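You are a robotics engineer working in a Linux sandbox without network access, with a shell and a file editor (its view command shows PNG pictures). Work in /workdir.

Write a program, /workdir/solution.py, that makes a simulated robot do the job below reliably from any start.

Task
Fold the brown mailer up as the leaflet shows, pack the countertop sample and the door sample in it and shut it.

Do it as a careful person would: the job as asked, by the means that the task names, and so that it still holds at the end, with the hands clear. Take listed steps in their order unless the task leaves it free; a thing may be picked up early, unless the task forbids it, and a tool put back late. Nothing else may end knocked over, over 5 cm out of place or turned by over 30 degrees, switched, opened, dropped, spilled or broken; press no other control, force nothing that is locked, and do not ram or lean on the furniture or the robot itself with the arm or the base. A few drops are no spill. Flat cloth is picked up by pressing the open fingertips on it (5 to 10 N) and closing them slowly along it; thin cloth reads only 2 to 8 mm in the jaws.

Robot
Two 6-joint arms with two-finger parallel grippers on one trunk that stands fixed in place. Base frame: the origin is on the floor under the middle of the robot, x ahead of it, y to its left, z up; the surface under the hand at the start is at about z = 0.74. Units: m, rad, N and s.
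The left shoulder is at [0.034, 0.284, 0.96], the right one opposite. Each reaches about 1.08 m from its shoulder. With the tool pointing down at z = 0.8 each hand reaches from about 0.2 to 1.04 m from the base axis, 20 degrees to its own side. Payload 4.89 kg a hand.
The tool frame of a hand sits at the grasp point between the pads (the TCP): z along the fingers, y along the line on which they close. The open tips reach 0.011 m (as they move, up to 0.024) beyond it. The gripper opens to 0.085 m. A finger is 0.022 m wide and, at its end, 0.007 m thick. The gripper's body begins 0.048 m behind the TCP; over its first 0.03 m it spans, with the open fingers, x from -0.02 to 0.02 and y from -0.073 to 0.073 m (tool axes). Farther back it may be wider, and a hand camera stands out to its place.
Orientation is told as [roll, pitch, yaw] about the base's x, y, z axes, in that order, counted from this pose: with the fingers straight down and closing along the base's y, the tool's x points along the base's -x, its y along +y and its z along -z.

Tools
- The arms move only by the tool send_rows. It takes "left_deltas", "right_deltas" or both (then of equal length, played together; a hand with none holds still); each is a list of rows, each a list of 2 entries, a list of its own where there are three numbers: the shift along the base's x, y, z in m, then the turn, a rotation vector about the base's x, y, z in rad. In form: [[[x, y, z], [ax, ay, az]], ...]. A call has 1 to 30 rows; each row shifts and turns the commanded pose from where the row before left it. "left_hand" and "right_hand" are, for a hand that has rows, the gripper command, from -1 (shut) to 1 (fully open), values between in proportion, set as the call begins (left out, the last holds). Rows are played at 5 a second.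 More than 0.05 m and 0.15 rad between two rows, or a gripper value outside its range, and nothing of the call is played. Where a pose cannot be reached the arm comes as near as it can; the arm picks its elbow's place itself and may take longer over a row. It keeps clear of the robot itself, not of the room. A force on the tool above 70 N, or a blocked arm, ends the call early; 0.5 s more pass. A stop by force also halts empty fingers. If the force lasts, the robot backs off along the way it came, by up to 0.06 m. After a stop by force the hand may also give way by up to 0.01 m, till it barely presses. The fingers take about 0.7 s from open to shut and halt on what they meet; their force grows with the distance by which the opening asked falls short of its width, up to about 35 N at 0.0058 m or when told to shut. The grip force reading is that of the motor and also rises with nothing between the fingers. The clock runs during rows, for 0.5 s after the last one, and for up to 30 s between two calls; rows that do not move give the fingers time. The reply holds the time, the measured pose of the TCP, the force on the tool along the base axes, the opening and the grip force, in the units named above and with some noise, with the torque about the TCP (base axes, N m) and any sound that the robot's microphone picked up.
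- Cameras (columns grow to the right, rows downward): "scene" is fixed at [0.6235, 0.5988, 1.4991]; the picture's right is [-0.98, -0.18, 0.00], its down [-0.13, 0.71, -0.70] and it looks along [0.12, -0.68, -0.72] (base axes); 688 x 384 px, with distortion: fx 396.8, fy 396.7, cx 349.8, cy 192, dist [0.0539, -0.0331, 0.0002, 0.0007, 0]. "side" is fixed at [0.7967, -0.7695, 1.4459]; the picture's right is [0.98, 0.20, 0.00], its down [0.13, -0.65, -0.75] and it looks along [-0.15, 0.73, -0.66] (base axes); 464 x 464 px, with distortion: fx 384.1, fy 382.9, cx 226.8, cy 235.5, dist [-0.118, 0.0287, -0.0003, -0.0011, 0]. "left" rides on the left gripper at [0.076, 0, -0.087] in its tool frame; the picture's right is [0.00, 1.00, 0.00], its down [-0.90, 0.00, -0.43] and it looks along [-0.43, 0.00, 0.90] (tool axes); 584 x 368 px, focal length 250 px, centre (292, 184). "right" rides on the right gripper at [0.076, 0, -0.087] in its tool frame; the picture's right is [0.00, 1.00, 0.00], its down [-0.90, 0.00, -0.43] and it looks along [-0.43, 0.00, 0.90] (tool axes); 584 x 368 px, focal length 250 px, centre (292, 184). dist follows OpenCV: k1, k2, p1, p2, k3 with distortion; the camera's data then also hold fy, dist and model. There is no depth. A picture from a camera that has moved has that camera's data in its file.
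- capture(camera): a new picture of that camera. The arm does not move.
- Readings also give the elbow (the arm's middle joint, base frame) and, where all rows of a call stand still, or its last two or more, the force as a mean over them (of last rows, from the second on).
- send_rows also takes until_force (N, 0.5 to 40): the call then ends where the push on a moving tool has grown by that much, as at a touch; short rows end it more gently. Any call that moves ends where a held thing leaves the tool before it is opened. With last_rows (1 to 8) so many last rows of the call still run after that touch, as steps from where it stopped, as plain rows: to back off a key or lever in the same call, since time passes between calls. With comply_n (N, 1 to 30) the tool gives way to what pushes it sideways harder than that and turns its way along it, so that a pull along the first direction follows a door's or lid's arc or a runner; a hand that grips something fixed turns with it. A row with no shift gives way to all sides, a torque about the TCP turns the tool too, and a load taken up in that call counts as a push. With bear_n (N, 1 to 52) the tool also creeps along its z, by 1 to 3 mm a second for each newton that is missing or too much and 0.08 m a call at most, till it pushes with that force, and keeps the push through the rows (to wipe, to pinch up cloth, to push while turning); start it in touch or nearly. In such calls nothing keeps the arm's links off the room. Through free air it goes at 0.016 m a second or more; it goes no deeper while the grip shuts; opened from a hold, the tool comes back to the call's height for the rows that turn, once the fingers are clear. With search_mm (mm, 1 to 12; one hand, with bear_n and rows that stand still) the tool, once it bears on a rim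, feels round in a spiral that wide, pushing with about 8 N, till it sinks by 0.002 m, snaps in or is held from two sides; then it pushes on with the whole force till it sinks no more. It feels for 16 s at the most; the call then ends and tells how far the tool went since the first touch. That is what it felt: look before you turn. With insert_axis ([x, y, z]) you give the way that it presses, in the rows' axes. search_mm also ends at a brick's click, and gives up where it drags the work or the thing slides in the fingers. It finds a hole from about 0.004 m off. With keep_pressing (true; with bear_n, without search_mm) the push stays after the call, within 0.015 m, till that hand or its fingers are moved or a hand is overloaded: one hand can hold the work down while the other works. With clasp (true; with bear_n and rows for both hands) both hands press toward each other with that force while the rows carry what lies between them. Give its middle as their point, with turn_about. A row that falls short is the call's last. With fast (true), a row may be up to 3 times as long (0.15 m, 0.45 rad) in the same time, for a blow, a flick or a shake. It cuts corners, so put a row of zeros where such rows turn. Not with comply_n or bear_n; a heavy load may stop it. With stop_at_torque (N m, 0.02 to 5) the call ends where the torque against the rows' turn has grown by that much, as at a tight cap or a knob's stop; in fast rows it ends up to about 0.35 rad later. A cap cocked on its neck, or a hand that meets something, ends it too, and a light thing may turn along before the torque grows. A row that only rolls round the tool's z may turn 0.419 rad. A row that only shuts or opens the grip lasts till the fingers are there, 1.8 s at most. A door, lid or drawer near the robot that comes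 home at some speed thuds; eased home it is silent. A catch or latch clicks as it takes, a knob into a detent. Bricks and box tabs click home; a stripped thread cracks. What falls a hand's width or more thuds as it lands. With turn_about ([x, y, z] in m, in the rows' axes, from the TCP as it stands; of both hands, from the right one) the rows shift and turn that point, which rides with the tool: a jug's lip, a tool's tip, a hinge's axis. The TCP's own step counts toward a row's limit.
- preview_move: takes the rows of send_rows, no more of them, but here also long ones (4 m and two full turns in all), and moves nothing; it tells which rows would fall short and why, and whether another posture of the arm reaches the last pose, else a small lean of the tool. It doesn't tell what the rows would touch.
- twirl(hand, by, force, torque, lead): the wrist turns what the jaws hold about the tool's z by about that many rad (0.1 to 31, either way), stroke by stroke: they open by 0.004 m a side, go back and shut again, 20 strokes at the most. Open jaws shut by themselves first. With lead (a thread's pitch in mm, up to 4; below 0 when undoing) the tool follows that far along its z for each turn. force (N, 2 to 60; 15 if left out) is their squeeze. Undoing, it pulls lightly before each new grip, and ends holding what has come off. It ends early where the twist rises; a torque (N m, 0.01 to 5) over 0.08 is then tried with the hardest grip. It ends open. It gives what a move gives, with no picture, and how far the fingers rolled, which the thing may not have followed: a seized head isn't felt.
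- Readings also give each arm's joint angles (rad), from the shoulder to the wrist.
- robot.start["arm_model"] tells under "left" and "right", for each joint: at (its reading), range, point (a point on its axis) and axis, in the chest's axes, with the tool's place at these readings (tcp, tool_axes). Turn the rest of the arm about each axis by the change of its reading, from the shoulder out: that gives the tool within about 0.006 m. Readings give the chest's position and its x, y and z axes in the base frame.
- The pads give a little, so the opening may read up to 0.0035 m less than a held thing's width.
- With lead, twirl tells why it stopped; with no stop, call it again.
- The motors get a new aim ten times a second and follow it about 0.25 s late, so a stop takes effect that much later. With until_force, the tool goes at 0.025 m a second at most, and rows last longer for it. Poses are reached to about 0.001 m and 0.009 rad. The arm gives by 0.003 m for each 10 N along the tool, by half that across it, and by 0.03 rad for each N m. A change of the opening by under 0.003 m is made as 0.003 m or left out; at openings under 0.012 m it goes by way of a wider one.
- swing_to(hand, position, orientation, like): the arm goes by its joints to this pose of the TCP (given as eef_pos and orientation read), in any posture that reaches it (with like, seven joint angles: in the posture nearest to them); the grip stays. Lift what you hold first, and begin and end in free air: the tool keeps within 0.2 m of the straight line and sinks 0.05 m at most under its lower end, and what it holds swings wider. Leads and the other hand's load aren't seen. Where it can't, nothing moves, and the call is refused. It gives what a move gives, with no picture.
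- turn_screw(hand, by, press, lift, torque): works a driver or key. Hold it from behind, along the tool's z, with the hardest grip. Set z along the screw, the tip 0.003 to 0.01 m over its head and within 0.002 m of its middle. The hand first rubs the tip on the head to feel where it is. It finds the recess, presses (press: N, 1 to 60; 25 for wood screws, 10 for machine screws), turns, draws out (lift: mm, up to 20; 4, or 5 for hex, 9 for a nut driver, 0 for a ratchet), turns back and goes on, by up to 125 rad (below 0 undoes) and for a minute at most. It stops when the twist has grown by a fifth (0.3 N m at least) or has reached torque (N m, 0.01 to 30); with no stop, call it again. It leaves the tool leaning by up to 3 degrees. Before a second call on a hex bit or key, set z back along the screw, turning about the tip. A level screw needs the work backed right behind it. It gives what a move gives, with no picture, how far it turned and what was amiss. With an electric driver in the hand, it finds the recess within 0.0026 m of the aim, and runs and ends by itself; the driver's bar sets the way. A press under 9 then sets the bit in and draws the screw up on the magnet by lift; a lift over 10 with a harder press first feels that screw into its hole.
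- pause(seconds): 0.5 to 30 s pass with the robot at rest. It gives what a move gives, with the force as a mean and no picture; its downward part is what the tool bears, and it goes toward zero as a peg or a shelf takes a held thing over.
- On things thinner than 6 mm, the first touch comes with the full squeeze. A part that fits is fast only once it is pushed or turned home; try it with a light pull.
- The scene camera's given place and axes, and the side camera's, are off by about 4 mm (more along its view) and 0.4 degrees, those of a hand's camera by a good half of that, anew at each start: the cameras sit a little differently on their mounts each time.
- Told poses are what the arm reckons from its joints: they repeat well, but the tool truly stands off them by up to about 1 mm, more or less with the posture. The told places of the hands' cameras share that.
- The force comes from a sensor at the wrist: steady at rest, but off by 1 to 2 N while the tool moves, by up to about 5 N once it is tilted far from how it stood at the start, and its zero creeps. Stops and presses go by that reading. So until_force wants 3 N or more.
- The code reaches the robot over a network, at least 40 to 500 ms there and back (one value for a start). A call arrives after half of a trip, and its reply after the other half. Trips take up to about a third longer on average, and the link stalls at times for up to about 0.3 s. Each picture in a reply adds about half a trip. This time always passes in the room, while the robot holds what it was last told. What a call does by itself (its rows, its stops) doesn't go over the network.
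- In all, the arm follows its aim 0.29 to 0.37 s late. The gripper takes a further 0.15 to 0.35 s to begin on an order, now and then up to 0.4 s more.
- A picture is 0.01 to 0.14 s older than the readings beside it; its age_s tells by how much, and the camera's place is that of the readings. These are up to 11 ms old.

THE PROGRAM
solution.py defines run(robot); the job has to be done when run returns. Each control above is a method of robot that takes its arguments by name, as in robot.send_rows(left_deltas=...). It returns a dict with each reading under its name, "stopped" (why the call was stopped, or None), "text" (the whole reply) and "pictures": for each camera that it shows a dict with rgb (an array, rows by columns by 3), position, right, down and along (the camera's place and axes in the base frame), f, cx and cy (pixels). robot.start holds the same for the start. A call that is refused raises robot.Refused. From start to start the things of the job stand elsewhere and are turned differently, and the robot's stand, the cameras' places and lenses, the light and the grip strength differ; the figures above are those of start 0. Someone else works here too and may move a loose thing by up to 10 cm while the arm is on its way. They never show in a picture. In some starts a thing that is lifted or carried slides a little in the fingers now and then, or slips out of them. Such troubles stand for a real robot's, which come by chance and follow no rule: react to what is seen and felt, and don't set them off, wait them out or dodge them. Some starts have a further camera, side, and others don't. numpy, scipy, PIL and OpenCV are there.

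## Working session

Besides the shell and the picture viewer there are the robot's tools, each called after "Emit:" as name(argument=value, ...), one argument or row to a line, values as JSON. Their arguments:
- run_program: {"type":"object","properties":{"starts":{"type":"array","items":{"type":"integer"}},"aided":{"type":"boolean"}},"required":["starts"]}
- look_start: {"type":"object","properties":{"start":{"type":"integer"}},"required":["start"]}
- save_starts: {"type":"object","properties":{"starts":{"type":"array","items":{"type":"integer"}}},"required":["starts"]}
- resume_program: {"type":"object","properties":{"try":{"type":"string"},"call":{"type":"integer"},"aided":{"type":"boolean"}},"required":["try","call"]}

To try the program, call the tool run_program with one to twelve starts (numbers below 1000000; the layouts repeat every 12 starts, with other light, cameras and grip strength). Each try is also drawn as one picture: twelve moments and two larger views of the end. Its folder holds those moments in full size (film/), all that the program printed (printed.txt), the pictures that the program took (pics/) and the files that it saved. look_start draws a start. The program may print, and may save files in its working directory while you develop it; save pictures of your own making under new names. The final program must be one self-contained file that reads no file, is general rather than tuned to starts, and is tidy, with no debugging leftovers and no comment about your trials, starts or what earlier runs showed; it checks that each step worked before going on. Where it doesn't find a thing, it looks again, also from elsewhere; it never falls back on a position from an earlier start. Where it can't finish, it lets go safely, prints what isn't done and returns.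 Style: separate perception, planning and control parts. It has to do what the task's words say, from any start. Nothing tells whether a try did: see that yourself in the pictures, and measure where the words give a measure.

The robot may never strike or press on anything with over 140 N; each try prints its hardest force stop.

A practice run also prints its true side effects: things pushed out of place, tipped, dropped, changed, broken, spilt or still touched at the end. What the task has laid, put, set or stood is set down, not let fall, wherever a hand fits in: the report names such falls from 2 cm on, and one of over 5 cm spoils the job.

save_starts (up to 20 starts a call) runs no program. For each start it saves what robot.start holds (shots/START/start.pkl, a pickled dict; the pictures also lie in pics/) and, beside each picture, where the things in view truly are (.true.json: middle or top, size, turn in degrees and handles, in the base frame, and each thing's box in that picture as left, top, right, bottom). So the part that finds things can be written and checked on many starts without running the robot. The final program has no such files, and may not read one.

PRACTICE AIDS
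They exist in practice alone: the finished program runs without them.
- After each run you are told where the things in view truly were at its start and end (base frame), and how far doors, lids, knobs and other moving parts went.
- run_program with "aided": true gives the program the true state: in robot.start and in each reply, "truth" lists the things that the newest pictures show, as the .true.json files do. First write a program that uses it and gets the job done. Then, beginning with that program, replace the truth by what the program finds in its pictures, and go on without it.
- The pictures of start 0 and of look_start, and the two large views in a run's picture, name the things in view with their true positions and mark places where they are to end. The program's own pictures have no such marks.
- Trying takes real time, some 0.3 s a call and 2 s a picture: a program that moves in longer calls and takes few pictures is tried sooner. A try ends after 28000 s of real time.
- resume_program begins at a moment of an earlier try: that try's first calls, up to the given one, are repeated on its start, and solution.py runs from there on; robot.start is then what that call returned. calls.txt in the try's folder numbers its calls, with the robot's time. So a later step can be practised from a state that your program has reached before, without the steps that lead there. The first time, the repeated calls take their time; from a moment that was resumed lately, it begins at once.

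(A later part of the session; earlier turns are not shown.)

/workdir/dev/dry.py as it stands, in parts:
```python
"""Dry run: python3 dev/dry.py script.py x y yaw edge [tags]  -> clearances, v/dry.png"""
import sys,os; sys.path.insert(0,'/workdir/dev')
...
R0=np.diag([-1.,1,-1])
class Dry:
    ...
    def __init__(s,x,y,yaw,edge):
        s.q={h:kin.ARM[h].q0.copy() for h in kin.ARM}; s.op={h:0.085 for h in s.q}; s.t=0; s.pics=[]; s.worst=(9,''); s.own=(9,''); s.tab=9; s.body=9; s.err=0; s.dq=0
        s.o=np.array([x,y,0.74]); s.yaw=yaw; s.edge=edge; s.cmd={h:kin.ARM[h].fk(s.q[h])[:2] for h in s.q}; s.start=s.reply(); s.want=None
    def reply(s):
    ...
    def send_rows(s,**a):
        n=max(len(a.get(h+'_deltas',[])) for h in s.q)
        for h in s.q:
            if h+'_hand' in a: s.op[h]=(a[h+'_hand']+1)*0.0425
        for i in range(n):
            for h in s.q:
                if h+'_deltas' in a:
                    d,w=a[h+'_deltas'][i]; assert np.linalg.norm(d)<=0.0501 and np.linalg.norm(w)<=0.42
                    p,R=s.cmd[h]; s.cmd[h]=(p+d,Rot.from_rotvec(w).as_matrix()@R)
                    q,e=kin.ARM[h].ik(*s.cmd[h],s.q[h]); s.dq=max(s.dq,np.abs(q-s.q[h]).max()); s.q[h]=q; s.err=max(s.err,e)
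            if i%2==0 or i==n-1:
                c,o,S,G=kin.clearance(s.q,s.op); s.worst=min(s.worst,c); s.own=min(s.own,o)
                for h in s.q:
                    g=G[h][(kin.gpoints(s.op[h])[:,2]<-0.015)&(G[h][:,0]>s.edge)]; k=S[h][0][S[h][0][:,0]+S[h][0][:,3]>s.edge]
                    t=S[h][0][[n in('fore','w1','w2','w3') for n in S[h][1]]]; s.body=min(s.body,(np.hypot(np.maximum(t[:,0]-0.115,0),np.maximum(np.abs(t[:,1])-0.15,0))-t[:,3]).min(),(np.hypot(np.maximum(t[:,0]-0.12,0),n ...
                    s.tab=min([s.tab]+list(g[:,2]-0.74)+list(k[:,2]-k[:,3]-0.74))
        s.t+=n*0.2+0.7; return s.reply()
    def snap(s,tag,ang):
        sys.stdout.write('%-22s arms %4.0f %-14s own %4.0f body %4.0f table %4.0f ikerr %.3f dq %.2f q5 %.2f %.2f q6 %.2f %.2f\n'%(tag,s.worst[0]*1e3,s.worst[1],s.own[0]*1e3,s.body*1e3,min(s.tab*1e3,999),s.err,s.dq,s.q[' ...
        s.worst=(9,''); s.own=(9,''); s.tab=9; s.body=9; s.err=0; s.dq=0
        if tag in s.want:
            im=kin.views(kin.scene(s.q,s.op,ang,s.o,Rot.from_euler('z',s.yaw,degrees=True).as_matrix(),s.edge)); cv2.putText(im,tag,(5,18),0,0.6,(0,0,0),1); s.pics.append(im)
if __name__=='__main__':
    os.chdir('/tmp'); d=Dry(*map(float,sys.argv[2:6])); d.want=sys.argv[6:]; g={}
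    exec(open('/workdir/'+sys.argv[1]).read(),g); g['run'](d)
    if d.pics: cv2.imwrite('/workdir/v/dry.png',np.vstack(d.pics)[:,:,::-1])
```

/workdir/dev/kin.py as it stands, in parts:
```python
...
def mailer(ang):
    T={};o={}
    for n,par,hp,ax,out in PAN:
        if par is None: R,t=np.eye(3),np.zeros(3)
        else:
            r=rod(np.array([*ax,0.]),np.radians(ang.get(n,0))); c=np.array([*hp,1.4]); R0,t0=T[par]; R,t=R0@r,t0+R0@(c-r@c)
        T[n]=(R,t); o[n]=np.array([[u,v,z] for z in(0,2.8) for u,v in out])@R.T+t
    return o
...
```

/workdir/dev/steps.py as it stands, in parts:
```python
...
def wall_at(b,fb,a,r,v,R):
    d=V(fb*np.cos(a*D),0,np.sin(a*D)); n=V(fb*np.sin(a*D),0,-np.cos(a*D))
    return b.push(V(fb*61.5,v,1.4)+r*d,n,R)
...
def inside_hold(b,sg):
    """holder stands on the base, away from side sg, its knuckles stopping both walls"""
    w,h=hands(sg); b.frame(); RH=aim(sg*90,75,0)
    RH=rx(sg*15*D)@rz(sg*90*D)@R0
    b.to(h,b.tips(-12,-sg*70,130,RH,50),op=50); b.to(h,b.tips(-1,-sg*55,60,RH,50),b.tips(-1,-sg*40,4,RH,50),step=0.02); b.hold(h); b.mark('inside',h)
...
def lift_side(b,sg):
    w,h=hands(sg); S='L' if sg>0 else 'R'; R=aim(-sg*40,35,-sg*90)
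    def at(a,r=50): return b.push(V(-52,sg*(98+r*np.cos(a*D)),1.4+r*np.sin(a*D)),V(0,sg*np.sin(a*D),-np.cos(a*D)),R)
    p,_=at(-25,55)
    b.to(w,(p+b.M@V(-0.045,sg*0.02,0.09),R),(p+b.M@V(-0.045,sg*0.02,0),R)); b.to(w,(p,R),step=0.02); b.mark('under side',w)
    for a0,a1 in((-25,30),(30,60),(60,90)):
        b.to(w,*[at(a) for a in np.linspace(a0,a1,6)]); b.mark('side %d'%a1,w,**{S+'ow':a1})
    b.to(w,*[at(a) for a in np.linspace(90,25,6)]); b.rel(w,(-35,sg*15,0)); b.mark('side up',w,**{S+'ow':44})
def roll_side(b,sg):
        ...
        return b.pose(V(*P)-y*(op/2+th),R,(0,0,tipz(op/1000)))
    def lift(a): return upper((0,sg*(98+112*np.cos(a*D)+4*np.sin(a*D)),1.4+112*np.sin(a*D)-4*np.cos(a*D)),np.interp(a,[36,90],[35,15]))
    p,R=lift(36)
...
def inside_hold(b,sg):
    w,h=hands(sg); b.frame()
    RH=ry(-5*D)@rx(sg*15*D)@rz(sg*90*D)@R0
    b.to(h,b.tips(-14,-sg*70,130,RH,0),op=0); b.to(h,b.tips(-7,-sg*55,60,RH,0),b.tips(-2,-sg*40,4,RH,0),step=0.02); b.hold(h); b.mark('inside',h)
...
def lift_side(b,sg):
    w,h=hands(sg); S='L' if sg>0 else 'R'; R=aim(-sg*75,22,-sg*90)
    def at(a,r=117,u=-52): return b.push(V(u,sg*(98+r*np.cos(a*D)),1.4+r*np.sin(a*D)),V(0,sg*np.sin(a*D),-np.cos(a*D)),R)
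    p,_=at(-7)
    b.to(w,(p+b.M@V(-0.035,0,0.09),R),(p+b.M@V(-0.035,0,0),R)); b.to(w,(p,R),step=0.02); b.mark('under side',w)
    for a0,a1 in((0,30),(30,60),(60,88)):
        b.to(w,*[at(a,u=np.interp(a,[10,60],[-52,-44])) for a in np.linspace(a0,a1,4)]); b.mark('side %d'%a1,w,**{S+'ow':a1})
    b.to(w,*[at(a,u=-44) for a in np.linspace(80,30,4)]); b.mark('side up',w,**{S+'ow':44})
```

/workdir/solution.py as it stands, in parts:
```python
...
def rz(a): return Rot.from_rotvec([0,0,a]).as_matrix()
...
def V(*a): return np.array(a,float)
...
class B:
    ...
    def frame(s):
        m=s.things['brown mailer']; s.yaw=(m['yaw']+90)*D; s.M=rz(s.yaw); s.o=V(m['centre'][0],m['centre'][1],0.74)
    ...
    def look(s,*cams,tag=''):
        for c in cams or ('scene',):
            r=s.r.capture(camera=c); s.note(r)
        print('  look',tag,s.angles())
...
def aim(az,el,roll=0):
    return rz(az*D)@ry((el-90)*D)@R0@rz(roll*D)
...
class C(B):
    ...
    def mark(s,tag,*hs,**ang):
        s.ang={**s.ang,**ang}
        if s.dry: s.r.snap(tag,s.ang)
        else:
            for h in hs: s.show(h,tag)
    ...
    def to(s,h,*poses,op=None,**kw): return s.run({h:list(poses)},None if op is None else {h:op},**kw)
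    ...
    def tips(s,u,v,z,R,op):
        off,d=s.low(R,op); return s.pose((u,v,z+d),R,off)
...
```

View /workdir/v/dry.png

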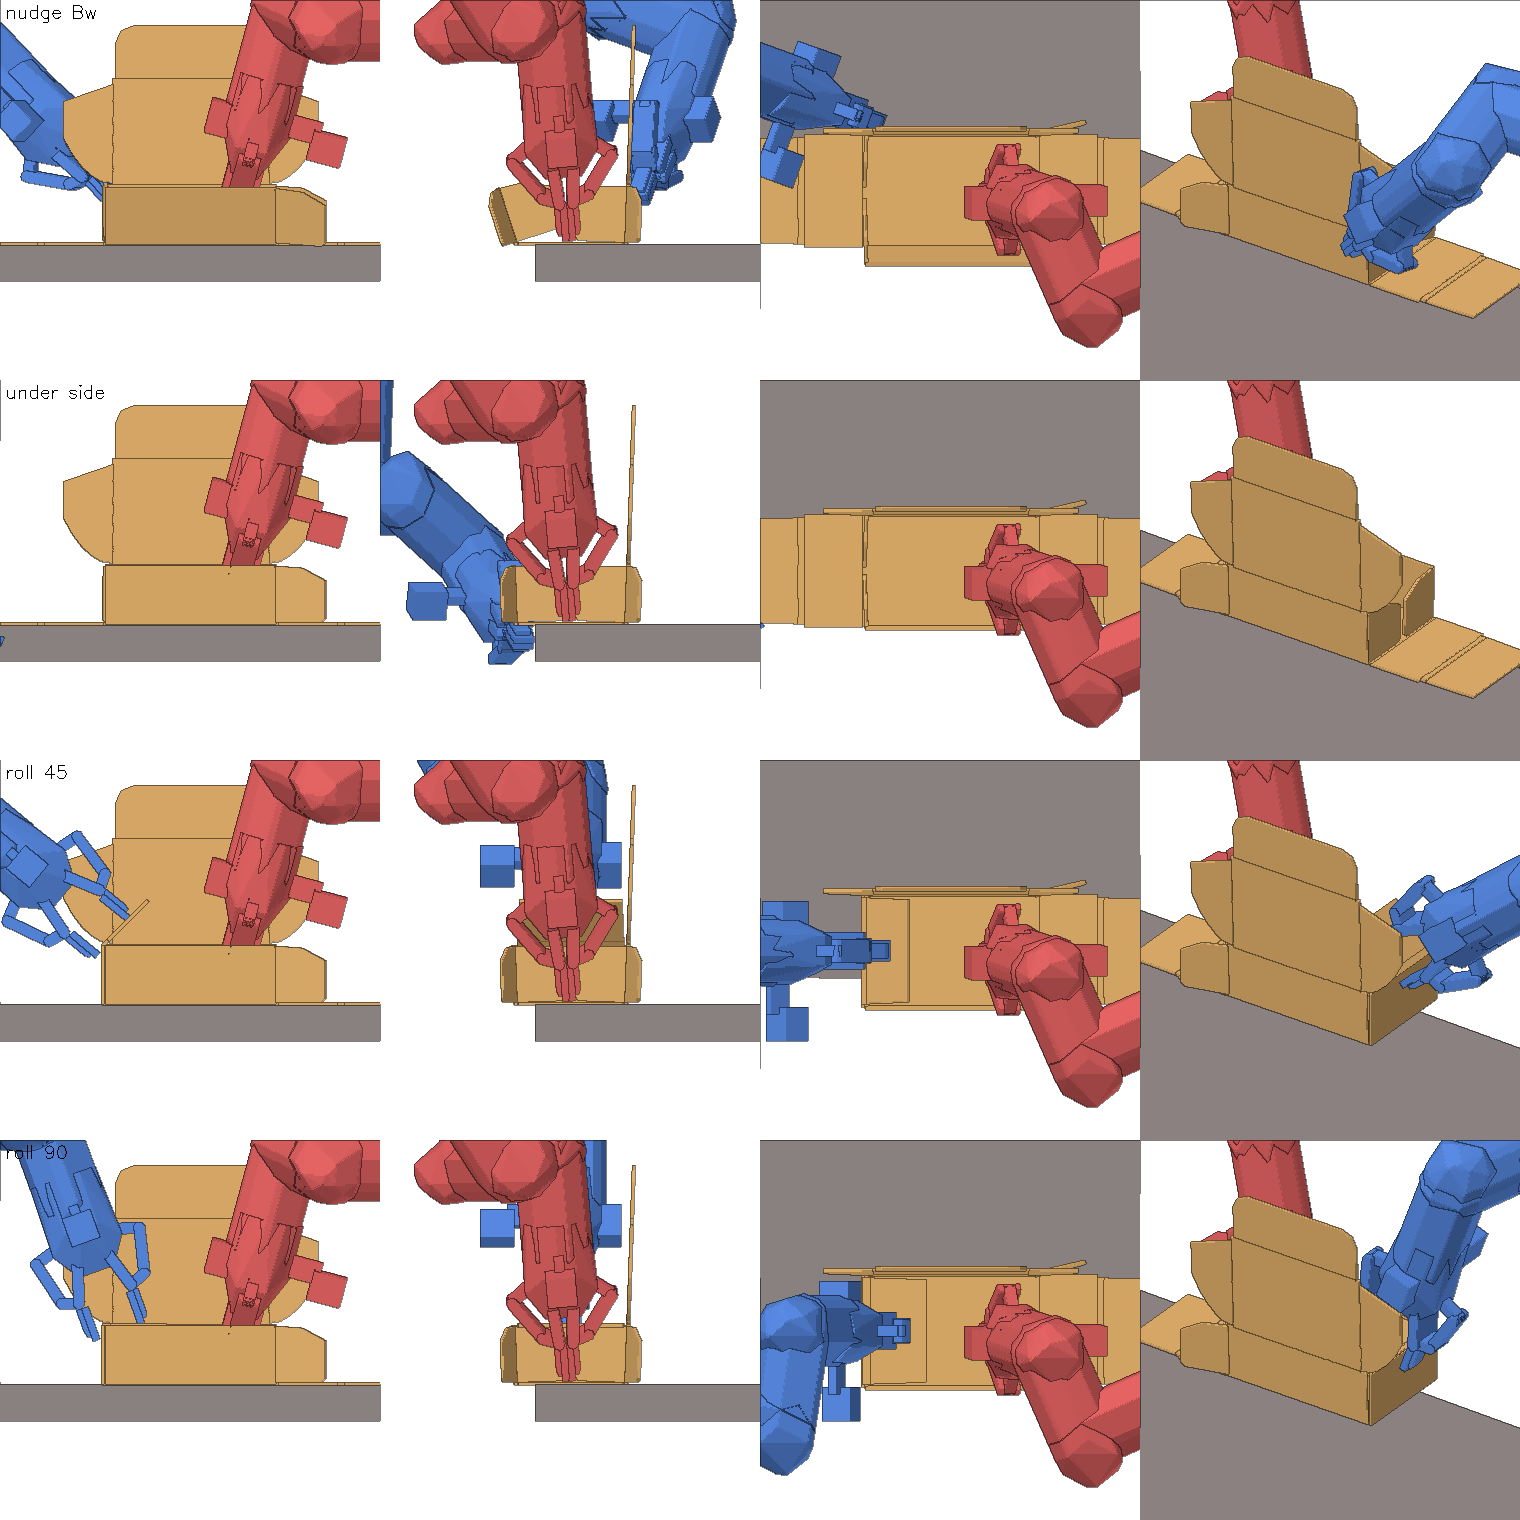

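```bash
cd /workdir && sed -i 's/upper((0,sg/upper((-6,sg/g; s/b.pose((0,sg\*\(79\|87\|94\)/b.pose((-6,sg*\1/g' dev/steps.py && ./mk e10
```

```text
(no output)
```

Emit:
resume_program(
  try="022_start5",
  call=105,
  aided=true,
)

```text
start 5: the program ran to its end; ended at 256 s after 28 calls; force stops 0; side effects: sample box is still touched; picture: runs/024_start5/film.png
truly, at the start (base frame, m): brown mailer middle [0.743, 0.166, 0.741], turned -92.0 degrees; countertop sample middle [0.886, -0.089, 0.749], turned 101.0 degrees; brown mailer inside top [0.747, 0.166, 0.743], turned -92.0 degrees; door sample middle [0.8, -0.234, 0.749], turned -53.0 degrees; brown mailer left front ear middle [0.656, 0.292, 0.741], turned to -0.0 degrees (shut 90.0, open 0.0); brown mailer front wall middle [0.65, 0.17, 0.741], turned to 0.0 degrees (shut 90.0, open 0.0); brown mailer left outer wall middle [0.748, 0.297, 0.741], turned to 0.0 degrees (shut 90.0, open 0.0); brown mailer left wall top middle [0.75, 0.333, 0.741], turned to 0.0 degrees (shut 90.0, open 0.0); filter bowl middle [0.74, -0.5, 0.846], turned -90.0 degrees; brown mailer left inner wall middle [0.751, 0.368, 0.741], turned to 0.0 degrees (shut 90.0, open 0.0); brown mailer right front ear middle [0.646, 0.047, 0.741], turned to -0.0 degrees (shut 90.0, open 0.0); brown mailer right inner wall middle [0.735, -0.036, 0.741], turned to 0.0 degrees (shut 90.0, open 0.0); white insert cup middle [0.645, 0.51, 0.773], turned -92.0 degrees; brown mailer left back ear middle [0.841, 0.285, 0.741], turned to 0.0 degrees (shut 90.0, open 0.0); brown mailer right outer wall middle [0.738, 0.035, 0.741], turned to 0.0 degrees (shut 90.0, open 0.0); brown mailer back wall middle [0.837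, 0.162, 0.741], turned to -0.0 degrees (shut 90.0, open 0.0)
truly, at the end (base frame, m): brown mailer middle [0.601, 0.106, 0.741], turned -98.0 degrees; countertop sample middle [0.886, -0.089, 0.749], turned 101.0 degrees; brown mailer inside top [0.605, 0.105, 0.743], turned -98.0 degrees; door sample middle [0.8, -0.234, 0.749], turned -53.0 degrees; brown mailer front wall middle [0.531, 0.115, 0.772], turned to 73.0 degrees (shut 90.0, open 0.0); brown mailer back wall middle [0.665, 0.097, 0.774], turned to 83.3 degrees (shut 90.0, open 0.0); brown mailer right outer wall middle [0.583, -0.024, 0.742], turned to 0.3 degrees (shut 90.0, open 0.0); brown mailer left front ear middle [0.57, 0.209, 0.779], turned to 82.7 degrees (shut 90.0, open 0.0); brown mailer left lid wing middle [0.681, 0.205, 0.867], turned to 23.0 degrees (shut 90.0, open 0.0); brown mailer right front ear middle [0.508, -0.004, 0.769], turned to -14.0 degrees (shut 90.0, open 0.0); brown mailer right back ear middle [0.655, -0.024, 0.772], turned to -14.1 degrees (shut 90.0, open 0.0); brown mailer left back ear middle [0.651, 0.196, 0.776], turned to 86.7 degrees (shut 90.0, open 0.0); brown mailer right wall top middle [0.578, -0.059, 0.742], turned to -0.2 degrees (shut 90.0, open 0.0); brown mailer lid middle [0.676, 0.096, 0.866], turned to 0.5 degrees (shut 90.0, open 0.0); brown mailer left outer wall middle [0.619, 0.236, 0.742], turned to 0.0 degrees (shut 90.0, open 0.0); brown mailer right lid wing middle [0.66, -0.015, 0.866], turned to 0.2 degrees (shut 90.0, open 0.0)
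truly, parts that move: brown mailer left front ear turns from 90 (shut) to 0 (open) degrees: -0 at the start, -0 to 88.1 on the way, 82.7 at the end; brown mailer front wall turns from 90 (shut) to 0 (open) degrees: 0 at the start, 0 to 73.3 on the way, 73 at the end; brown mailer left outer wall turns from 90 (shut) to 0 (open) degrees: 0 at the start, 0 to 0.1 on the way, 0 at the end; brown mailer left wall top turns from 90 (shut) to 0 (open) degrees: 0 at the start, 0 to 0 on the way, -0 at the end; brown mailer left inner wall turns from 90 (shut) to 0 (open) degrees: 0 at the start, 0 to 0 on the way, -0 at the end; brown mailer right front ear turns from 90 (shut) to 0 (open) degrees: -0 at the start, -14.1 to -0 on the way, -14 at the end; brown mailer right inner wall turns from 90 (shut) to 0 (open) degrees: 0 at the start, 0 to 0.1 on the way, 0.1 at the end; brown mailer left back ear turns from 90 (shut) to 0 (open) degrees: 0 at the start, 0 to 101.5 on the way, 86.7 at the end
```

```bash
cd /workdir && ./lg | grep -v -E "^(left_|right_|chest)" | cut -c1-230; tail -1 runs/024*/calls.txt
```

```text
/workdir/runs/024_start5
  look  Bw=71 Fw=72 LBe=87 LFe=88 RBe=-14 RFe=-14 | [0.592, 0.11, 0.741] -89.0 t0
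nudge Bw t=210.6 l tcp=[ 83.5 100.8  66.3] F=[ 5.   9.4 -3.4] T=[ 0.51 -0.12  0.08] op=0.0000 Bw=92 Fw=72 LBe=102 LFe=88 Llidwg=23 RBe=-14 RFe=-14 lid=0 | [0.602, 0.105, 0.743] -98.0 t2
nudged t=212.2 l tcp=[103.8 181.1  71.8] F=[-1.5 -2.9  1.5] T=[ 0.47 -0.14  0.03] op=0.0000 Bw=83 Fw=72 LBe=87 Llidwg=23 RBe=-14 RFe=-14 lid=0 | [0.603, 0.105, 0.741] -98.0 t0
nudge Fw t=216.4 l tcp=[-80.9  96.3  66.6] F=[-0.7 -3.6 -0.1] T=[ 0.33 -0.02  0.14] op=0.0000 Bw=83 Fw=72 LBe=87 LFe=88 RBe=-14 RFe=-14 lid=0 | [0.602, 0.105, 0.741] -98.0 t0
nudged t=218.2 l tcp=[-105.9  181.3   71.9] F=[-1.  -3.6 -0.2] T=[ 0.33 -0.06  0.18] op=0.0000 Bw=83 Fw=72 LBe=87 LFe=88 RBe=-14 RFe=-14 lid=0 | [0.602, 0.105, 0.741] -98.0 t0
under side t=221.6 l tcp=[-58.  234.9 -11.6] F=[-1.4 -4.6 -0.2] T=[ 0.2  -0.    0.29] op=0.0000 Bw=83 Fw=72 LFe=88 RBe=-14 RFe=-14 lid=0 | [0.602, 0.105, 0.741] -98.0 t0
side 30 t=223.5 l tcp=[-54.9 226.6  61.4] F=[-1.4 -4.3 -0.2] T=[ 0.17 -0.    0.27] op=0.0000 Bw=83 Fw=72 LFe=88 RBe=-14 RFe=-14 lid=0 | [0.602, 0.105, 0.741] -98.0 t0
side 60 t=225.3 l tcp=[-50.6 186.2 107.9] F=[-1.2 -4.  -0.1] T=[0.18 0.02 0.24] op=0.0000 Bw=83 Fw=72 LFe=88 RBe=-14 RFe=-14 lid=0 | [0.602, 0.105, 0.741] -98.0 t0
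side 88 t=227.2 l tcp=[-50.3 131.3 127.3] F=[-1.1 -4.3  0.5] T=[0.27 0.05 0.25] op=0.0000 Bw=83 Fw=72 LBe=87 LFe=88 Llidwg=23 RBe=-14 RFe=-14 lid=0 | [0.602, 0.105, 0.741] -98.0 t0
side up t=228.9 l tcp=[-49.8 226.2  60.2] F=[-1.3 -4.1  0.5] T=[0.27 0.04 0.26] op=0.0000 Bw=83 Fw=72 LFe=88 RBe=-14 RFe=-14 lid=0 | [0.602, 0.105, 0.741] -98.0 t0
  look  Bw=83 Fw=72 LFe=88 RBe=-14 RFe=-14 lid=0 | [0.602, 0.105, 0.741] -98.0 t0
roll start t=233.7 l tcp=[ -6.1 224.7  54.9] F=[-1.2 -3.6  0.9] T=[0.41 0.   0.13] op=0.0461 Bw=83 Fw=72 LFe=88 RBe=-14 RFe=-14 lid=0 | [0.602, 0.105, 0.741] -98.0 t0
roll 0 t=236.1 l tcp=[ -6.1 131.1  94.5] F=[-1.7 -4.   0.2] T=[0.17 0.06 0.2 ] op=0.0461 Bw=83 Fw=72 LBe=87 LFe=88 Llidwg=23 RBe=-14 RFe=-14 | [0.602, 0.105, 0.741] -98.0 t0
roll 45 t=238.2 l tcp=[ -6.6 104.9  89.9] F=[-1.4 -3.3  0.4] T=[ 0.36 -0.05  0.13] op=0.0461 Bw=83 Fw=72 LBe=87 LFe=88 Llidwg=23 RBe=-14 RFe=-14 lid=0 | [0.602, 0.106, 0.741] -98.0 t0
roll 90 t=240.9 l tcp=[-6.6 88.4 79.8] F=[-0.3 -1.8  1.6] T=[0.34 0.01 0.04] op=0.0461 Bw=83 Fw=72 LBe=87 LFe=88 Llidwg=23 RBe=-14 RFe=-14 lid=0 | [0.602, 0.106, 0.741] -98.0 t0
roll 130 t=242.5 l tcp=[-6.8 84.4 52.3] F=[ 0.1 -0.9  0.6] T=[0.16 0.04 0.  ] op=0.0461 Bw=83 Fw=72 LBe=87 LFe=88 Llidwg=23 RBe=-14 RFe=-14 | [0.602, 0.106, 0.741] -98.0 t0
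down t=243.8 l tcp=[-6.7 80.  48.3] F=[ 0.5 -0.7  0.5] T=[0.13 0.08 0.  ] op=0.0461 Bw=83 Fw=72 LBe=87 LFe=88 Llidwg=23 RBe=-14 RFe=-14 | [0.602, 0.106, 0.741] -98.0 t0
half t=245.4 l tcp=[-6.6 88.1 44.4] F=[ 0.3 -0.7  0.5] T=[0.12 0.04 0.01] op=0.0259 Bw=83 Fw=72 LBe=87 LFe=88 Llidwg=23 RBe=-14 RFe=-14 | [0.602, 0.106, 0.741] -98.0 t0
squeeze t=249.0 l tcp=[-7.  97.9 44. ] F=[-0.7  9.   0.1] T=[-0.25  0.26 -0.52] op=0.0043 Bw=83 Fw=73 LBe=87 LFe=84 Llidwg=23 RBe=-14 RFe=-14 | [0.601, 0.106, 0.741] -98.0 t0
time: 249.0
left joints allow a turn about the tool's z of: [3.142, -2.793]
rolled t=254.9 l tcp=[ -6.4  93.7 134. ] F=[ 0.4 -0.5  0.2] T=[0.09 0.09 0.02] op=0.0347 Bw=83 Fw=73 LBe=87 LFe=83 Llidwg=23 RBe=-14 RFe=-14 lid=0 | [0.601, 0.106, 0.741] -98.0 t0
  look  Bw=83 Fw=73 LBe=87 LFe=83 Llidwg=23 RBe=-14 RFe=-14 lid=0 | [0.601, 0.106, 0.741] -98.0 t0
133 255.8 s capture
```

```bash
cd /workdir
python3 - <<'EOF'
s=open('dev/dry.py').read()
s=s.replace("s.want=None","s.want=None; s.hist=[]; s.ang={}")
s=s.replace("s.worst=min(s.worst,c);","s.hist.append({h:np.vstack([np.c_[G[h],np.zeros(len(G[h]))],S[h][0]]) for h in G if h+'_deltas' in a}); s.worst=min(s.worst,c);")
s=s.replace("if i%2==0 or i==n-1:","if True:")
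s=s.replace("""    def snap(s,tag,ang):
""","""    def snap(s,tag,ang):
        M=Rot.from_euler('z',s.yaw,degrees=True).as_matrix(); near={}
        A,B=kin.mailer(s.ang),kin.mailer(ang); s.ang=dict(ang)
        for n in A:
            if np.abs(A[n]-B[n]).max()>1e-6 or n=='base': continue
            E=kin.ConvexHull(A[n]).equations
            for G in s.hist:
                for h,P in G.items():
                    d=((((P[:,:3]-s.o)@M*1000)@E[:,:3].T+E[:,3]).max(1)-P[:,3]*1000).min(); k=h[0]+':'+n
                    if d<6: near[k]=min(near.get(k,99),d)
        s.hist=[]
""")
s=s.replace("""ikerr %.3f dq %.2f q5 %.2f %.2f q6 %.2f %.2f\\n'%""","""ik %.3f dq %.2f q5 %.1f %.1f q6 %.1f %.1f  %s\\n'%""").replace("s.q['left'][5],s.q['right'][5]))","s.q['left'][5],s.q['right'][5],' '.join('%s=%.0f'%kv for kv in near.items())))")
s=s.replace("'%-22s arms %4.0f %-14s","'%-14s arms %4.0f %-11s")
open('dev/dry.py','w').write(s)
EOF
cat >> dev/steps.py <<'EOF'
def nudge_back(b,a=92):
    R=aim(-125,30,-90); f=lambda a:wall_at(b,1,a,130,105,R); p,_=f(58)
    b.to('left',(p+b.M@V(-0.06,0.085,0.0),R),(p+b.M@V(0,0.07,0),R),(p,R)); b.mark('behind','left')
    b.to('left',f(70),f(82)); b.to('left',f(a),step=0.008); b.mark('nudge Bw','left',Bw=88)
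    p,_=f(80); b.to('left',(p,R),(p+b.M@V(0,0.075,0),R)); b.mark('nudged','left')
def nudge_front(b,a=89):
    R=aim(-60,45,-90); f=lambda a:wall_at(b,-1,a,54,45,R); p,_=f(58)
    b.to('left',b.tips(-20,200,110,aim(-85,45,-90),0),(p+b.M@V(-0.02,0.06,0.04),R),(p,R)); b.mark('before','left')
    b.to('left',f(78)); b.to('left',f(a),step=0.004); b.mark('nudge Fw','left',Fw=88)
    p,_=f(70); b.to('left',(p,R),(p+b.M@V(-0.01,0.12,0.03),R)); b.mark('nudged','left')
EOF
cat > dev/e10.py <<'EOF'
EDGE=0.566
def run(robot):
    b=C(robot); b.look('scene'); b.frame(); b.ang=dict(Bw=72,Fw=72,LBe=88,RBe=-14,LFe=88,RFe=-14)
    if b.dry: b.run({'left':[b.tips(-30,230,150,aim(-90,60,-90),0)],'right':[b.tips(-40,-180,150,rz(90*D)@R0,0)]},{'right':0,'left':0}); inside_hold(b,1); b.to('left',b.tips(-20,160,55,aim(-90,45,-90),0)); b.mark('x')
    nudge_back(b); nudge_front(b); lift_side(b,1); b.look('scene'); roll_side(b,1); b.look('scene','side')
EOF
./mk e10; python3 dev/dry.py solution.py 0.548 0.05 1 0.516
```

```text
inside         arms  241 grip-grip   own   94 body  176 table   40 ik 0.000 dq 0.10 q5 1.1 1.4 q6 -0.3 -1.2  
x              arms  180 grip-grip   own  117 body  187 table   40 ik 0.000 dq 0.12 q5 0.8 1.4 q6 -0.3 -1.2  
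behind         arms  180 grip-grip   own  117 body  187 table   40 ik 0.000 dq 0.26 q5 0.8 1.4 q6 -1.0 -1.2  
nudge Bw       arms  134 grip-grip   own  117 body  187 table   40 ik 0.000 dq 0.11 q5 0.8 1.4 q6 -1.0 -1.2  
nudged         arms  150 grip-grip   own  117 body  187 table   40 ik 0.000 dq 0.12 q5 0.9 1.4 q6 -1.1 -1.2  
before         arms  101 grip-grip   own  117 body   50 table   40 ik 0.000 dq 0.37 q5 1.0 1.4 q6 0.8 -1.2  
nudge Fw       arms   87 grip-grip   own  117 body   68 table   40 ik 0.000 dq 0.07 q5 1.0 1.4 q6 0.8 -1.2  
nudged         arms   96 grip-grip   own  117 body   62 table   40 ik 0.000 dq 0.24 q5 0.8 1.4 q6 0.3 -1.2  
under side     arms  207 grip-grip   own  117 body   39 table    4 ik 0.000 dq 0.31 q5 0.5 1.4 q6 -0.7 -1.2  l:Liw=-0
side 30        arms  228 grip-grip   own  117 body   69 table   25 ik 0.000 dq 0.07 q5 0.5 1.4 q6 -0.6 -1.2  
side 60        arms  179 grip-grip   own  117 body  100 table   40 ik 0.000 dq 0.09 q5 0.4 1.4 q6 -0.4 -1.2  
side 88        arms  123 grip-grip   own  117 body  122 table   40 ik 0.000 dq 0.17 q5 0.4 1.4 q6 -0.1 -1.2  
side up        arms  140 grip-grip   own  117 body  103 table   40 ik 0.000 dq 0.23 q5 0.5 1.4 q6 -0.6 -1.2  
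roll start     arms  211 grip-grip   own  117 body  118 table   26 ik 0.000 dq 0.10 q5 0.7 1.4 q6 -0.6 -1.2  l:Liw=6
roll 0         arms  117 grip-grip   own  117 body  187 table   26 ik 0.000 dq 0.06 q5 0.4 1.4 q6 -0.8 -1.2  
roll 45        arms   87 grip-grip   own  117 body  187 table   40 ik 0.000 dq 0.19 q5 0.7 1.4 q6 -0.2 -1.2  l:LFe=4 l:Low=1
roll 90        arms   62 grip-grip   own  117 body  187 table   40 ik 0.000 dq 0.08 q5 1.2 1.4 q6 0.2 -1.2  l:LBe=3 l:LFe=3 l:Low=1
roll 130       arms   50 grip-grip   own  117 body  187 table   40 ik 0.000 dq 0.08 q5 1.4 1.4 q6 0.2 -1.2  l:LBe=3 l:LFe=3 l:Low=1
down           arms   27 grip-grip   own  104 body  187 table   40 ik 0.000 dq 0.10 q5 1.6 1.4 q6 0.3 -1.2  l:LBe=3 l:LFe=4 l:Low=1
half           arms   33 grip-grip   own  104 body  187 table   40 ik 0.000 dq 0.01 q5 1.6 1.4 q6 0.3 -1.2  l:LBe=0 l:LFe=-1 l:Low=-1 l:Lwt=-1 l:Liw=-1
squeeze        arms   44 grip-grip   own  104 body  187 table   40 ik 0.000 dq 0.00 q5 1.6 1.4 q6 0.3 -1.2  l:LBe=0 l:LFe=-1 l:Low=-1
rolled         arms   44 grip-grip   own  104 body  187 table   40 ik 0.000 dq 0.12 q5 1.6 1.4 q6 0.3 -1.2  
```

```bash
cd /workdir && sed -i 's/p,_=at(-7)/p,_=at(-10)/' dev/steps.py && ./mk e10
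```

```text
(no output)
```

Emit:
resume_program(
  try="022_start5",
  call=105,
  aided=true,
)

```text
start 5: the program ran to its end; ended at 272 s after 33 calls; force stops 0; side effects: sample box is still touched; picture: runs/025_start5/film.png
truly, at the start (base frame, m): brown mailer middle [0.743, 0.166, 0.741], turned -92.0 degrees; countertop sample middle [0.886, -0.089, 0.749], turned 101.0 degrees; brown mailer inside top [0.747, 0.166, 0.743], turned -92.0 degrees; door sample middle [0.8, -0.234, 0.749], turned -53.0 degrees; brown mailer left front ear middle [0.656, 0.292, 0.741], turned to -0.0 degrees (shut 90.0, open 0.0); brown mailer front wall middle [0.65, 0.17, 0.741], turned to 0.0 degrees (shut 90.0, open 0.0); brown mailer left outer wall middle [0.748, 0.297, 0.741], turned to 0.0 degrees (shut 90.0, open 0.0); brown mailer left wall top middle [0.75, 0.333, 0.741], turned to 0.0 degrees (shut 90.0, open 0.0); filter bowl middle [0.74, -0.5, 0.846], turned -90.0 degrees; brown mailer left inner wall middle [0.751, 0.368, 0.741], turned to 0.0 degrees (shut 90.0, open 0.0); brown mailer right front ear middle [0.646, 0.047, 0.741], turned to -0.0 degrees (shut 90.0, open 0.0); brown mailer right inner wall middle [0.735, -0.036, 0.741], turned to 0.0 degrees (shut 90.0, open 0.0); white insert cup middle [0.645, 0.51, 0.773], turned -92.0 degrees; brown mailer left back ear middle [0.841, 0.285, 0.741], turned to 0.0 degrees (shut 90.0, open 0.0); brown mailer right outer wall middle [0.738, 0.035, 0.741], turned to 0.0 degrees (shut 90.0, open 0.0); brown mailer back wall middle [0.837, 0.162, 0.741], turned to -0.0 degrees (shut 90.0, open 0.0)
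truly, at the end (base frame, m): brown mailer middle [0.608, 0.107, 0.741], turned -104.0 degrees; countertop sample middle [0.886, -0.089, 0.749], turned 101.0 degrees; door sample middle [0.8, -0.234, 0.749], turned -53.0 degrees; brown mailer front wall middle [0.543, 0.123, 0.773], turned to 80.5 degrees (shut 90.0, open 0.0); brown mailer left inner wall middle [0.636, 0.222, 0.825], turned to 40.2 degrees (shut 90.0, open 0.0); brown mailer right outer wall middle [0.576, -0.02, 0.741], turned to 0.1 degrees (shut 90.0, open 0.0); brown mailer back wall middle [0.673, 0.09, 0.774], turned to 79.3 degrees (shut 90.0, open 0.0); brown mailer right front ear middle [0.507, 0.006, 0.771], turned to -14.0 degrees (shut 90.0, open 0.0); brown mailer left front ear middle [0.593, 0.209, 0.777], turned to 88.0 degrees (shut 90.0, open 0.0); brown mailer left wall top middle [0.641, 0.241, 0.796], turned to 35.1 degrees (shut 90.0, open 0.0); brown mailer right back ear middle [0.65, -0.029, 0.771], turned to -14.2 degrees (shut 90.0, open 0.0); brown mailer right wall top middle [0.568, -0.055, 0.742], turned to -0.2 degrees (shut 90.0, open 0.0); brown mailer left outer wall middle [0.636, 0.222, 0.767], turned to 52.2 degrees (shut 90.0, open 0.0); brown mailer left lid wing middle [0.716, 0.194, 0.865], turned to 1.2 degrees (shut 90.0, open 0.0); brown mailer left back ear middle [0.67, 0.191, 0.777], turned to 86.7 degrees (shut 90.0, open 0.0); brown mailer lid middle [0.69, 0.086, 0.864], turned to 0.3 degrees (shut 90.0, open 0.0)
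truly, parts that move: brown mailer left front ear turns from 90 (shut) to 0 (open) degrees: -0 at the start, -0 to 130.3 on the way, 88 at the end; brown mailer front wall turns from 90 (shut) to 0 (open) degrees: 0 at the start, 0 to 87.9 on the way, 80.5 at the end; brown mailer left outer wall turns from 90 (shut) to 0 (open) degrees: 0 at the start, 0 to 93.4 on the way, 52.2 at the end; brown mailer left wall top turns from 90 (shut) to 0 (open) degrees: 0 at the start, 0 to 71.6 on the way, 35.1 at the end; brown mailer left inner wall turns from 90 (shut) to 0 (open) degrees: 0 at the start, 0 to 72.1 on the way, 40.2 at the end; brown mailer right front ear turns from 90 (shut) to 0 (open) degrees: -0 at the start, -14.1 to -0 on the way, -14 at the end; brown mailer right inner wall turns from 90 (shut) to 0 (open) degrees: 0 at the start, 0 to 0.1 on the way, 0.1 at the end; brown mailer left back ear turns from 90 (shut) to 0 (open) degrees: 0 at the start, 0 to 111.1 on the way, 86.7 at the end
```

```bash
cd /workdir && cat > lg <<'EOF'
#!/bin/bash
d=$(ls -d /workdir/runs/* | tail -${1:-1} | head -1); echo $d $(tail -1 $d/calls.txt); grep -v -E "^(left_|right_|chest|   lateral)" $d/log.txt | sed -E 's/ T=\[[^]]*\]//; s/ [A-Za-z]+=-?[01]( |$)/\1/g; s/ [A-Za-z]+=-?[01]( |$)/\1/g; s/ +/ /g' | cut -c1-230
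EOF
./lg
```

```text
/workdir/runs/025_start5 138 271.7 s capture
 look Bw=71 Fw=72 LBe=87 LFe=88 RBe=-14 RFe=-14 | [0.592, 0.11, 0.741] -89.0 t0
behind t=210.5 l tcp=[154.1 123.6 116.8] F=[-1.4 -3.2 2. ] op=0.0000 Bw=71 Fw=72 LBe=87 LFe=88 RBe=-14 RFe=-14 | [0.592, 0.11, 0.741] -89.0 t0
nudge Bw t=214.4 l tcp=[ 81.4 122.5 143.7] F=[-0.7 -3.3 1.3] op=0.0000 Bw=91 Fw=72 LBe=87 LFe=88 RBe=-14 RFe=-14 | [0.592, 0.11, 0.741] -89.0 t0
nudged t=216.0 l tcp=[109.1 198.2 139.5] F=[-0.9 -3.1 1.7] op=0.0000 Bw=83 Fw=72 LBe=87 LFe=88 RBe=-14 RFe=-14 | [0.592, 0.11, 0.741] -89.0 t0
before t=220.4 l tcp=[-110.7 60.8 57.3] F=[-0.7 -2.4 0.4] op=0.0000 Bw=83 Fw=72 LBe=87 LFe=88 RBe=-14 RFe=-14 | [0.592, 0.11, 0.741] -89.0 t0
nudge Fw t=223.2 l tcp=[-84.3 61. 72.5] F=[-1.5 -3.3 -0.8] op=0.0000 Bw=83 Fw=88 LBe=87 LFe=88 RBe=-14 RFe=-14 | [0.592, 0.11, 0.741] -89.0 t0
nudged t=224.9 l tcp=[-112. 180.7 94.1] F=[-0.8 -3.6 -0.3] op=0.0000 Bw=83 Fw=85 LBe=87 LFe=88 RBe=-14 RFe=-14 | [0.592, 0.11, 0.741] -89.0 t0
under side t=229.5 l tcp=[-57.3 233.9 -17.3] F=[-1.2 -4.4 0. ] op=0.0000 Bw=83 Fw=85 LFe=88 RBe=-14 RFe=-14 | [0.592, 0.11, 0.741] -89.0 t0
side 30 t=231.3 l tcp=[-54.6 226.1 61.2] F=[-2.2 -3.3 -0.8] op=0.0000 Bw=83 Fw=85 LFe=88 Liw=7 Low=25 Lwt=8 RBe=-14 RFe=-14 | [0.592, 0.11, 0.741] -89.0 t0
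side 60 t=233.1 l tcp=[-49.5 186.6 107.7] F=[-0.8 -3.2 -0.3] op=0.0000 Bw=83 Fw=85 LFe=88 Liw=6 Low=53 Lwt=7 RBe=-14 RFe=-14 | [0.592, 0.11, 0.741] -89.0 t0
side 88 t=234.9 l tcp=[-50.1 131.2 127.6] F=[-0.8 -3.5 -0.3] op=0.0000 Bw=83 Fw=85 LBe=88 LFe=88 Liw=6 Low=82 Lwt=6 RBe=-14 RFe=-14 | [0.592, 0.11, 0.741] -89.0 t0
side up t=236.7 l tcp=[-50.1 226. 60.8] F=[-1.5 -3.7 -0.4] op=0.0000 Bw=83 Fw=85 LFe=88 Low=38 RBe=-14 RFe=-14 | [0.592, 0.11, 0.741] -89.0 t0
 look Bw=83 Fw=85 LFe=88 Low=38 RBe=-14 RFe=-14 | [0.592, 0.11, 0.741] -89.0 t0
roll start t=240.5 l tcp=[ -6.1 225.3 55.2] F=[-6.2 -0.2 2.5] op=0.0464 Bw=80 Fw=84 LFe=88 Low=38 RBe=-14 RFe=-14 | [0.606, 0.107, 0.741] -102.0 t0
roll 0 t=242.9 l tcp=[ -5.6 130.8 93.6] F=[-2. -3.2 -0.6] op=0.0461 Bw=80 Fw=84 LBe=89 LFe=89 Liw=4 Low=89 Lwt=4 RBe=-14 RFe=-14 | [0.609, 0.106, 0.741] -104.0 t0
roll 45 t=245.2 l tcp=[ -5.1 105.8 91.1] F=[-1.8 1.9 4.2] op=0.0464 Bw=80 Fw=84 LBe=107 LFe=127 Liw=13 Low=93 Lwt=31 RBe=-14 RFe=-14 | [0.609, 0.106, 0.741] -104.0 t0
roll 90 t=247.7 l tcp=[-5.5 89.5 82.6] F=[-0.9 5.5 7. ] op=0.0472 Bw=80 Fw=84 LBe=108 LFe=130 Liw=12 Low=93 Lwt=72 RBe=-14 RFe=-14 | [0.609, 0.106, 0.741] -104.0 t0
roll 130 t=249.4 l tcp=[-4.8 81. 69.8] F=[-4.5 -7.3 38.8] op=0.0616 Bw=79 Fw=83 LBe=111 LFe=130 Liw=53 Low=93 Lwt=50 RBe=-14 RFe=-14 | [0.609, 0.106, 0.741] -104.0 t0
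down t=250.9 l tcp=[-4. 80.8 54.7] F=[ 1.5 6.6 15.6] op=0.0635 Bw=79 Fw=81 LBe=96 LFe=119 Liw=68 Low=91 Lwt=38 RBe=-14 RFe=-14 | [0.609, 0.106, 0.741] -104.0 t0
half t=253.3 l tcp=[-4.4 86.6 49.7] F=[ 4.5 0. 12.1] op=0.0583 Bw=79 Fw=80 LBe=91 LFe=115 Liw=63 Low=90 Lwt=43 RBe=-14 RFe=-14 | [0.608, 0.106, 0.741] -104.0 t0
STOP stopped in row 4 (left hand): the held thing left the tool; the comman
STOP stopped in row 4 (left hand): the held thing left the tool; the comman
STOP stopped in row 4 (left hand): the held thing left the tool; the comman
squeeze t=261.6 l tcp=[-3.9 91.9 49.3] F=[ 1.2 -1.4 3.6] op=0.0569 Bw=79 Fw=80 LBe=88 LFe=102 Liw=70 Low=86 Lwt=40 RBe=-14 RFe=-14 | [0.608, 0.107, 0.741] -104.0 t0
time: 261.6
left joints allow a turn about the tool's z of: [3.142, -2.793]
STOP stopped in row 2 (left hand): the held thing left the tool; the comman
rolled t=270.9 l tcp=[ -3.7 91.3 139.4] F=[ 0.5 -0.6 -0.3] op=0.0356 Bw=79 Fw=80 LBe=87 LFe=88 Liw=40 Low=52 Lwt=35 RBe=-14 RFe=-14 | [0.608, 0.107, 0.741] -104.0 t0
 look Bw=79 Fw=80 LBe=87 LFe=88 Liw=40 Low=52 Lwt=35 RBe=-14 RFe=-14 | [0.608, 0.107, 0.741] -104.0 t0
```

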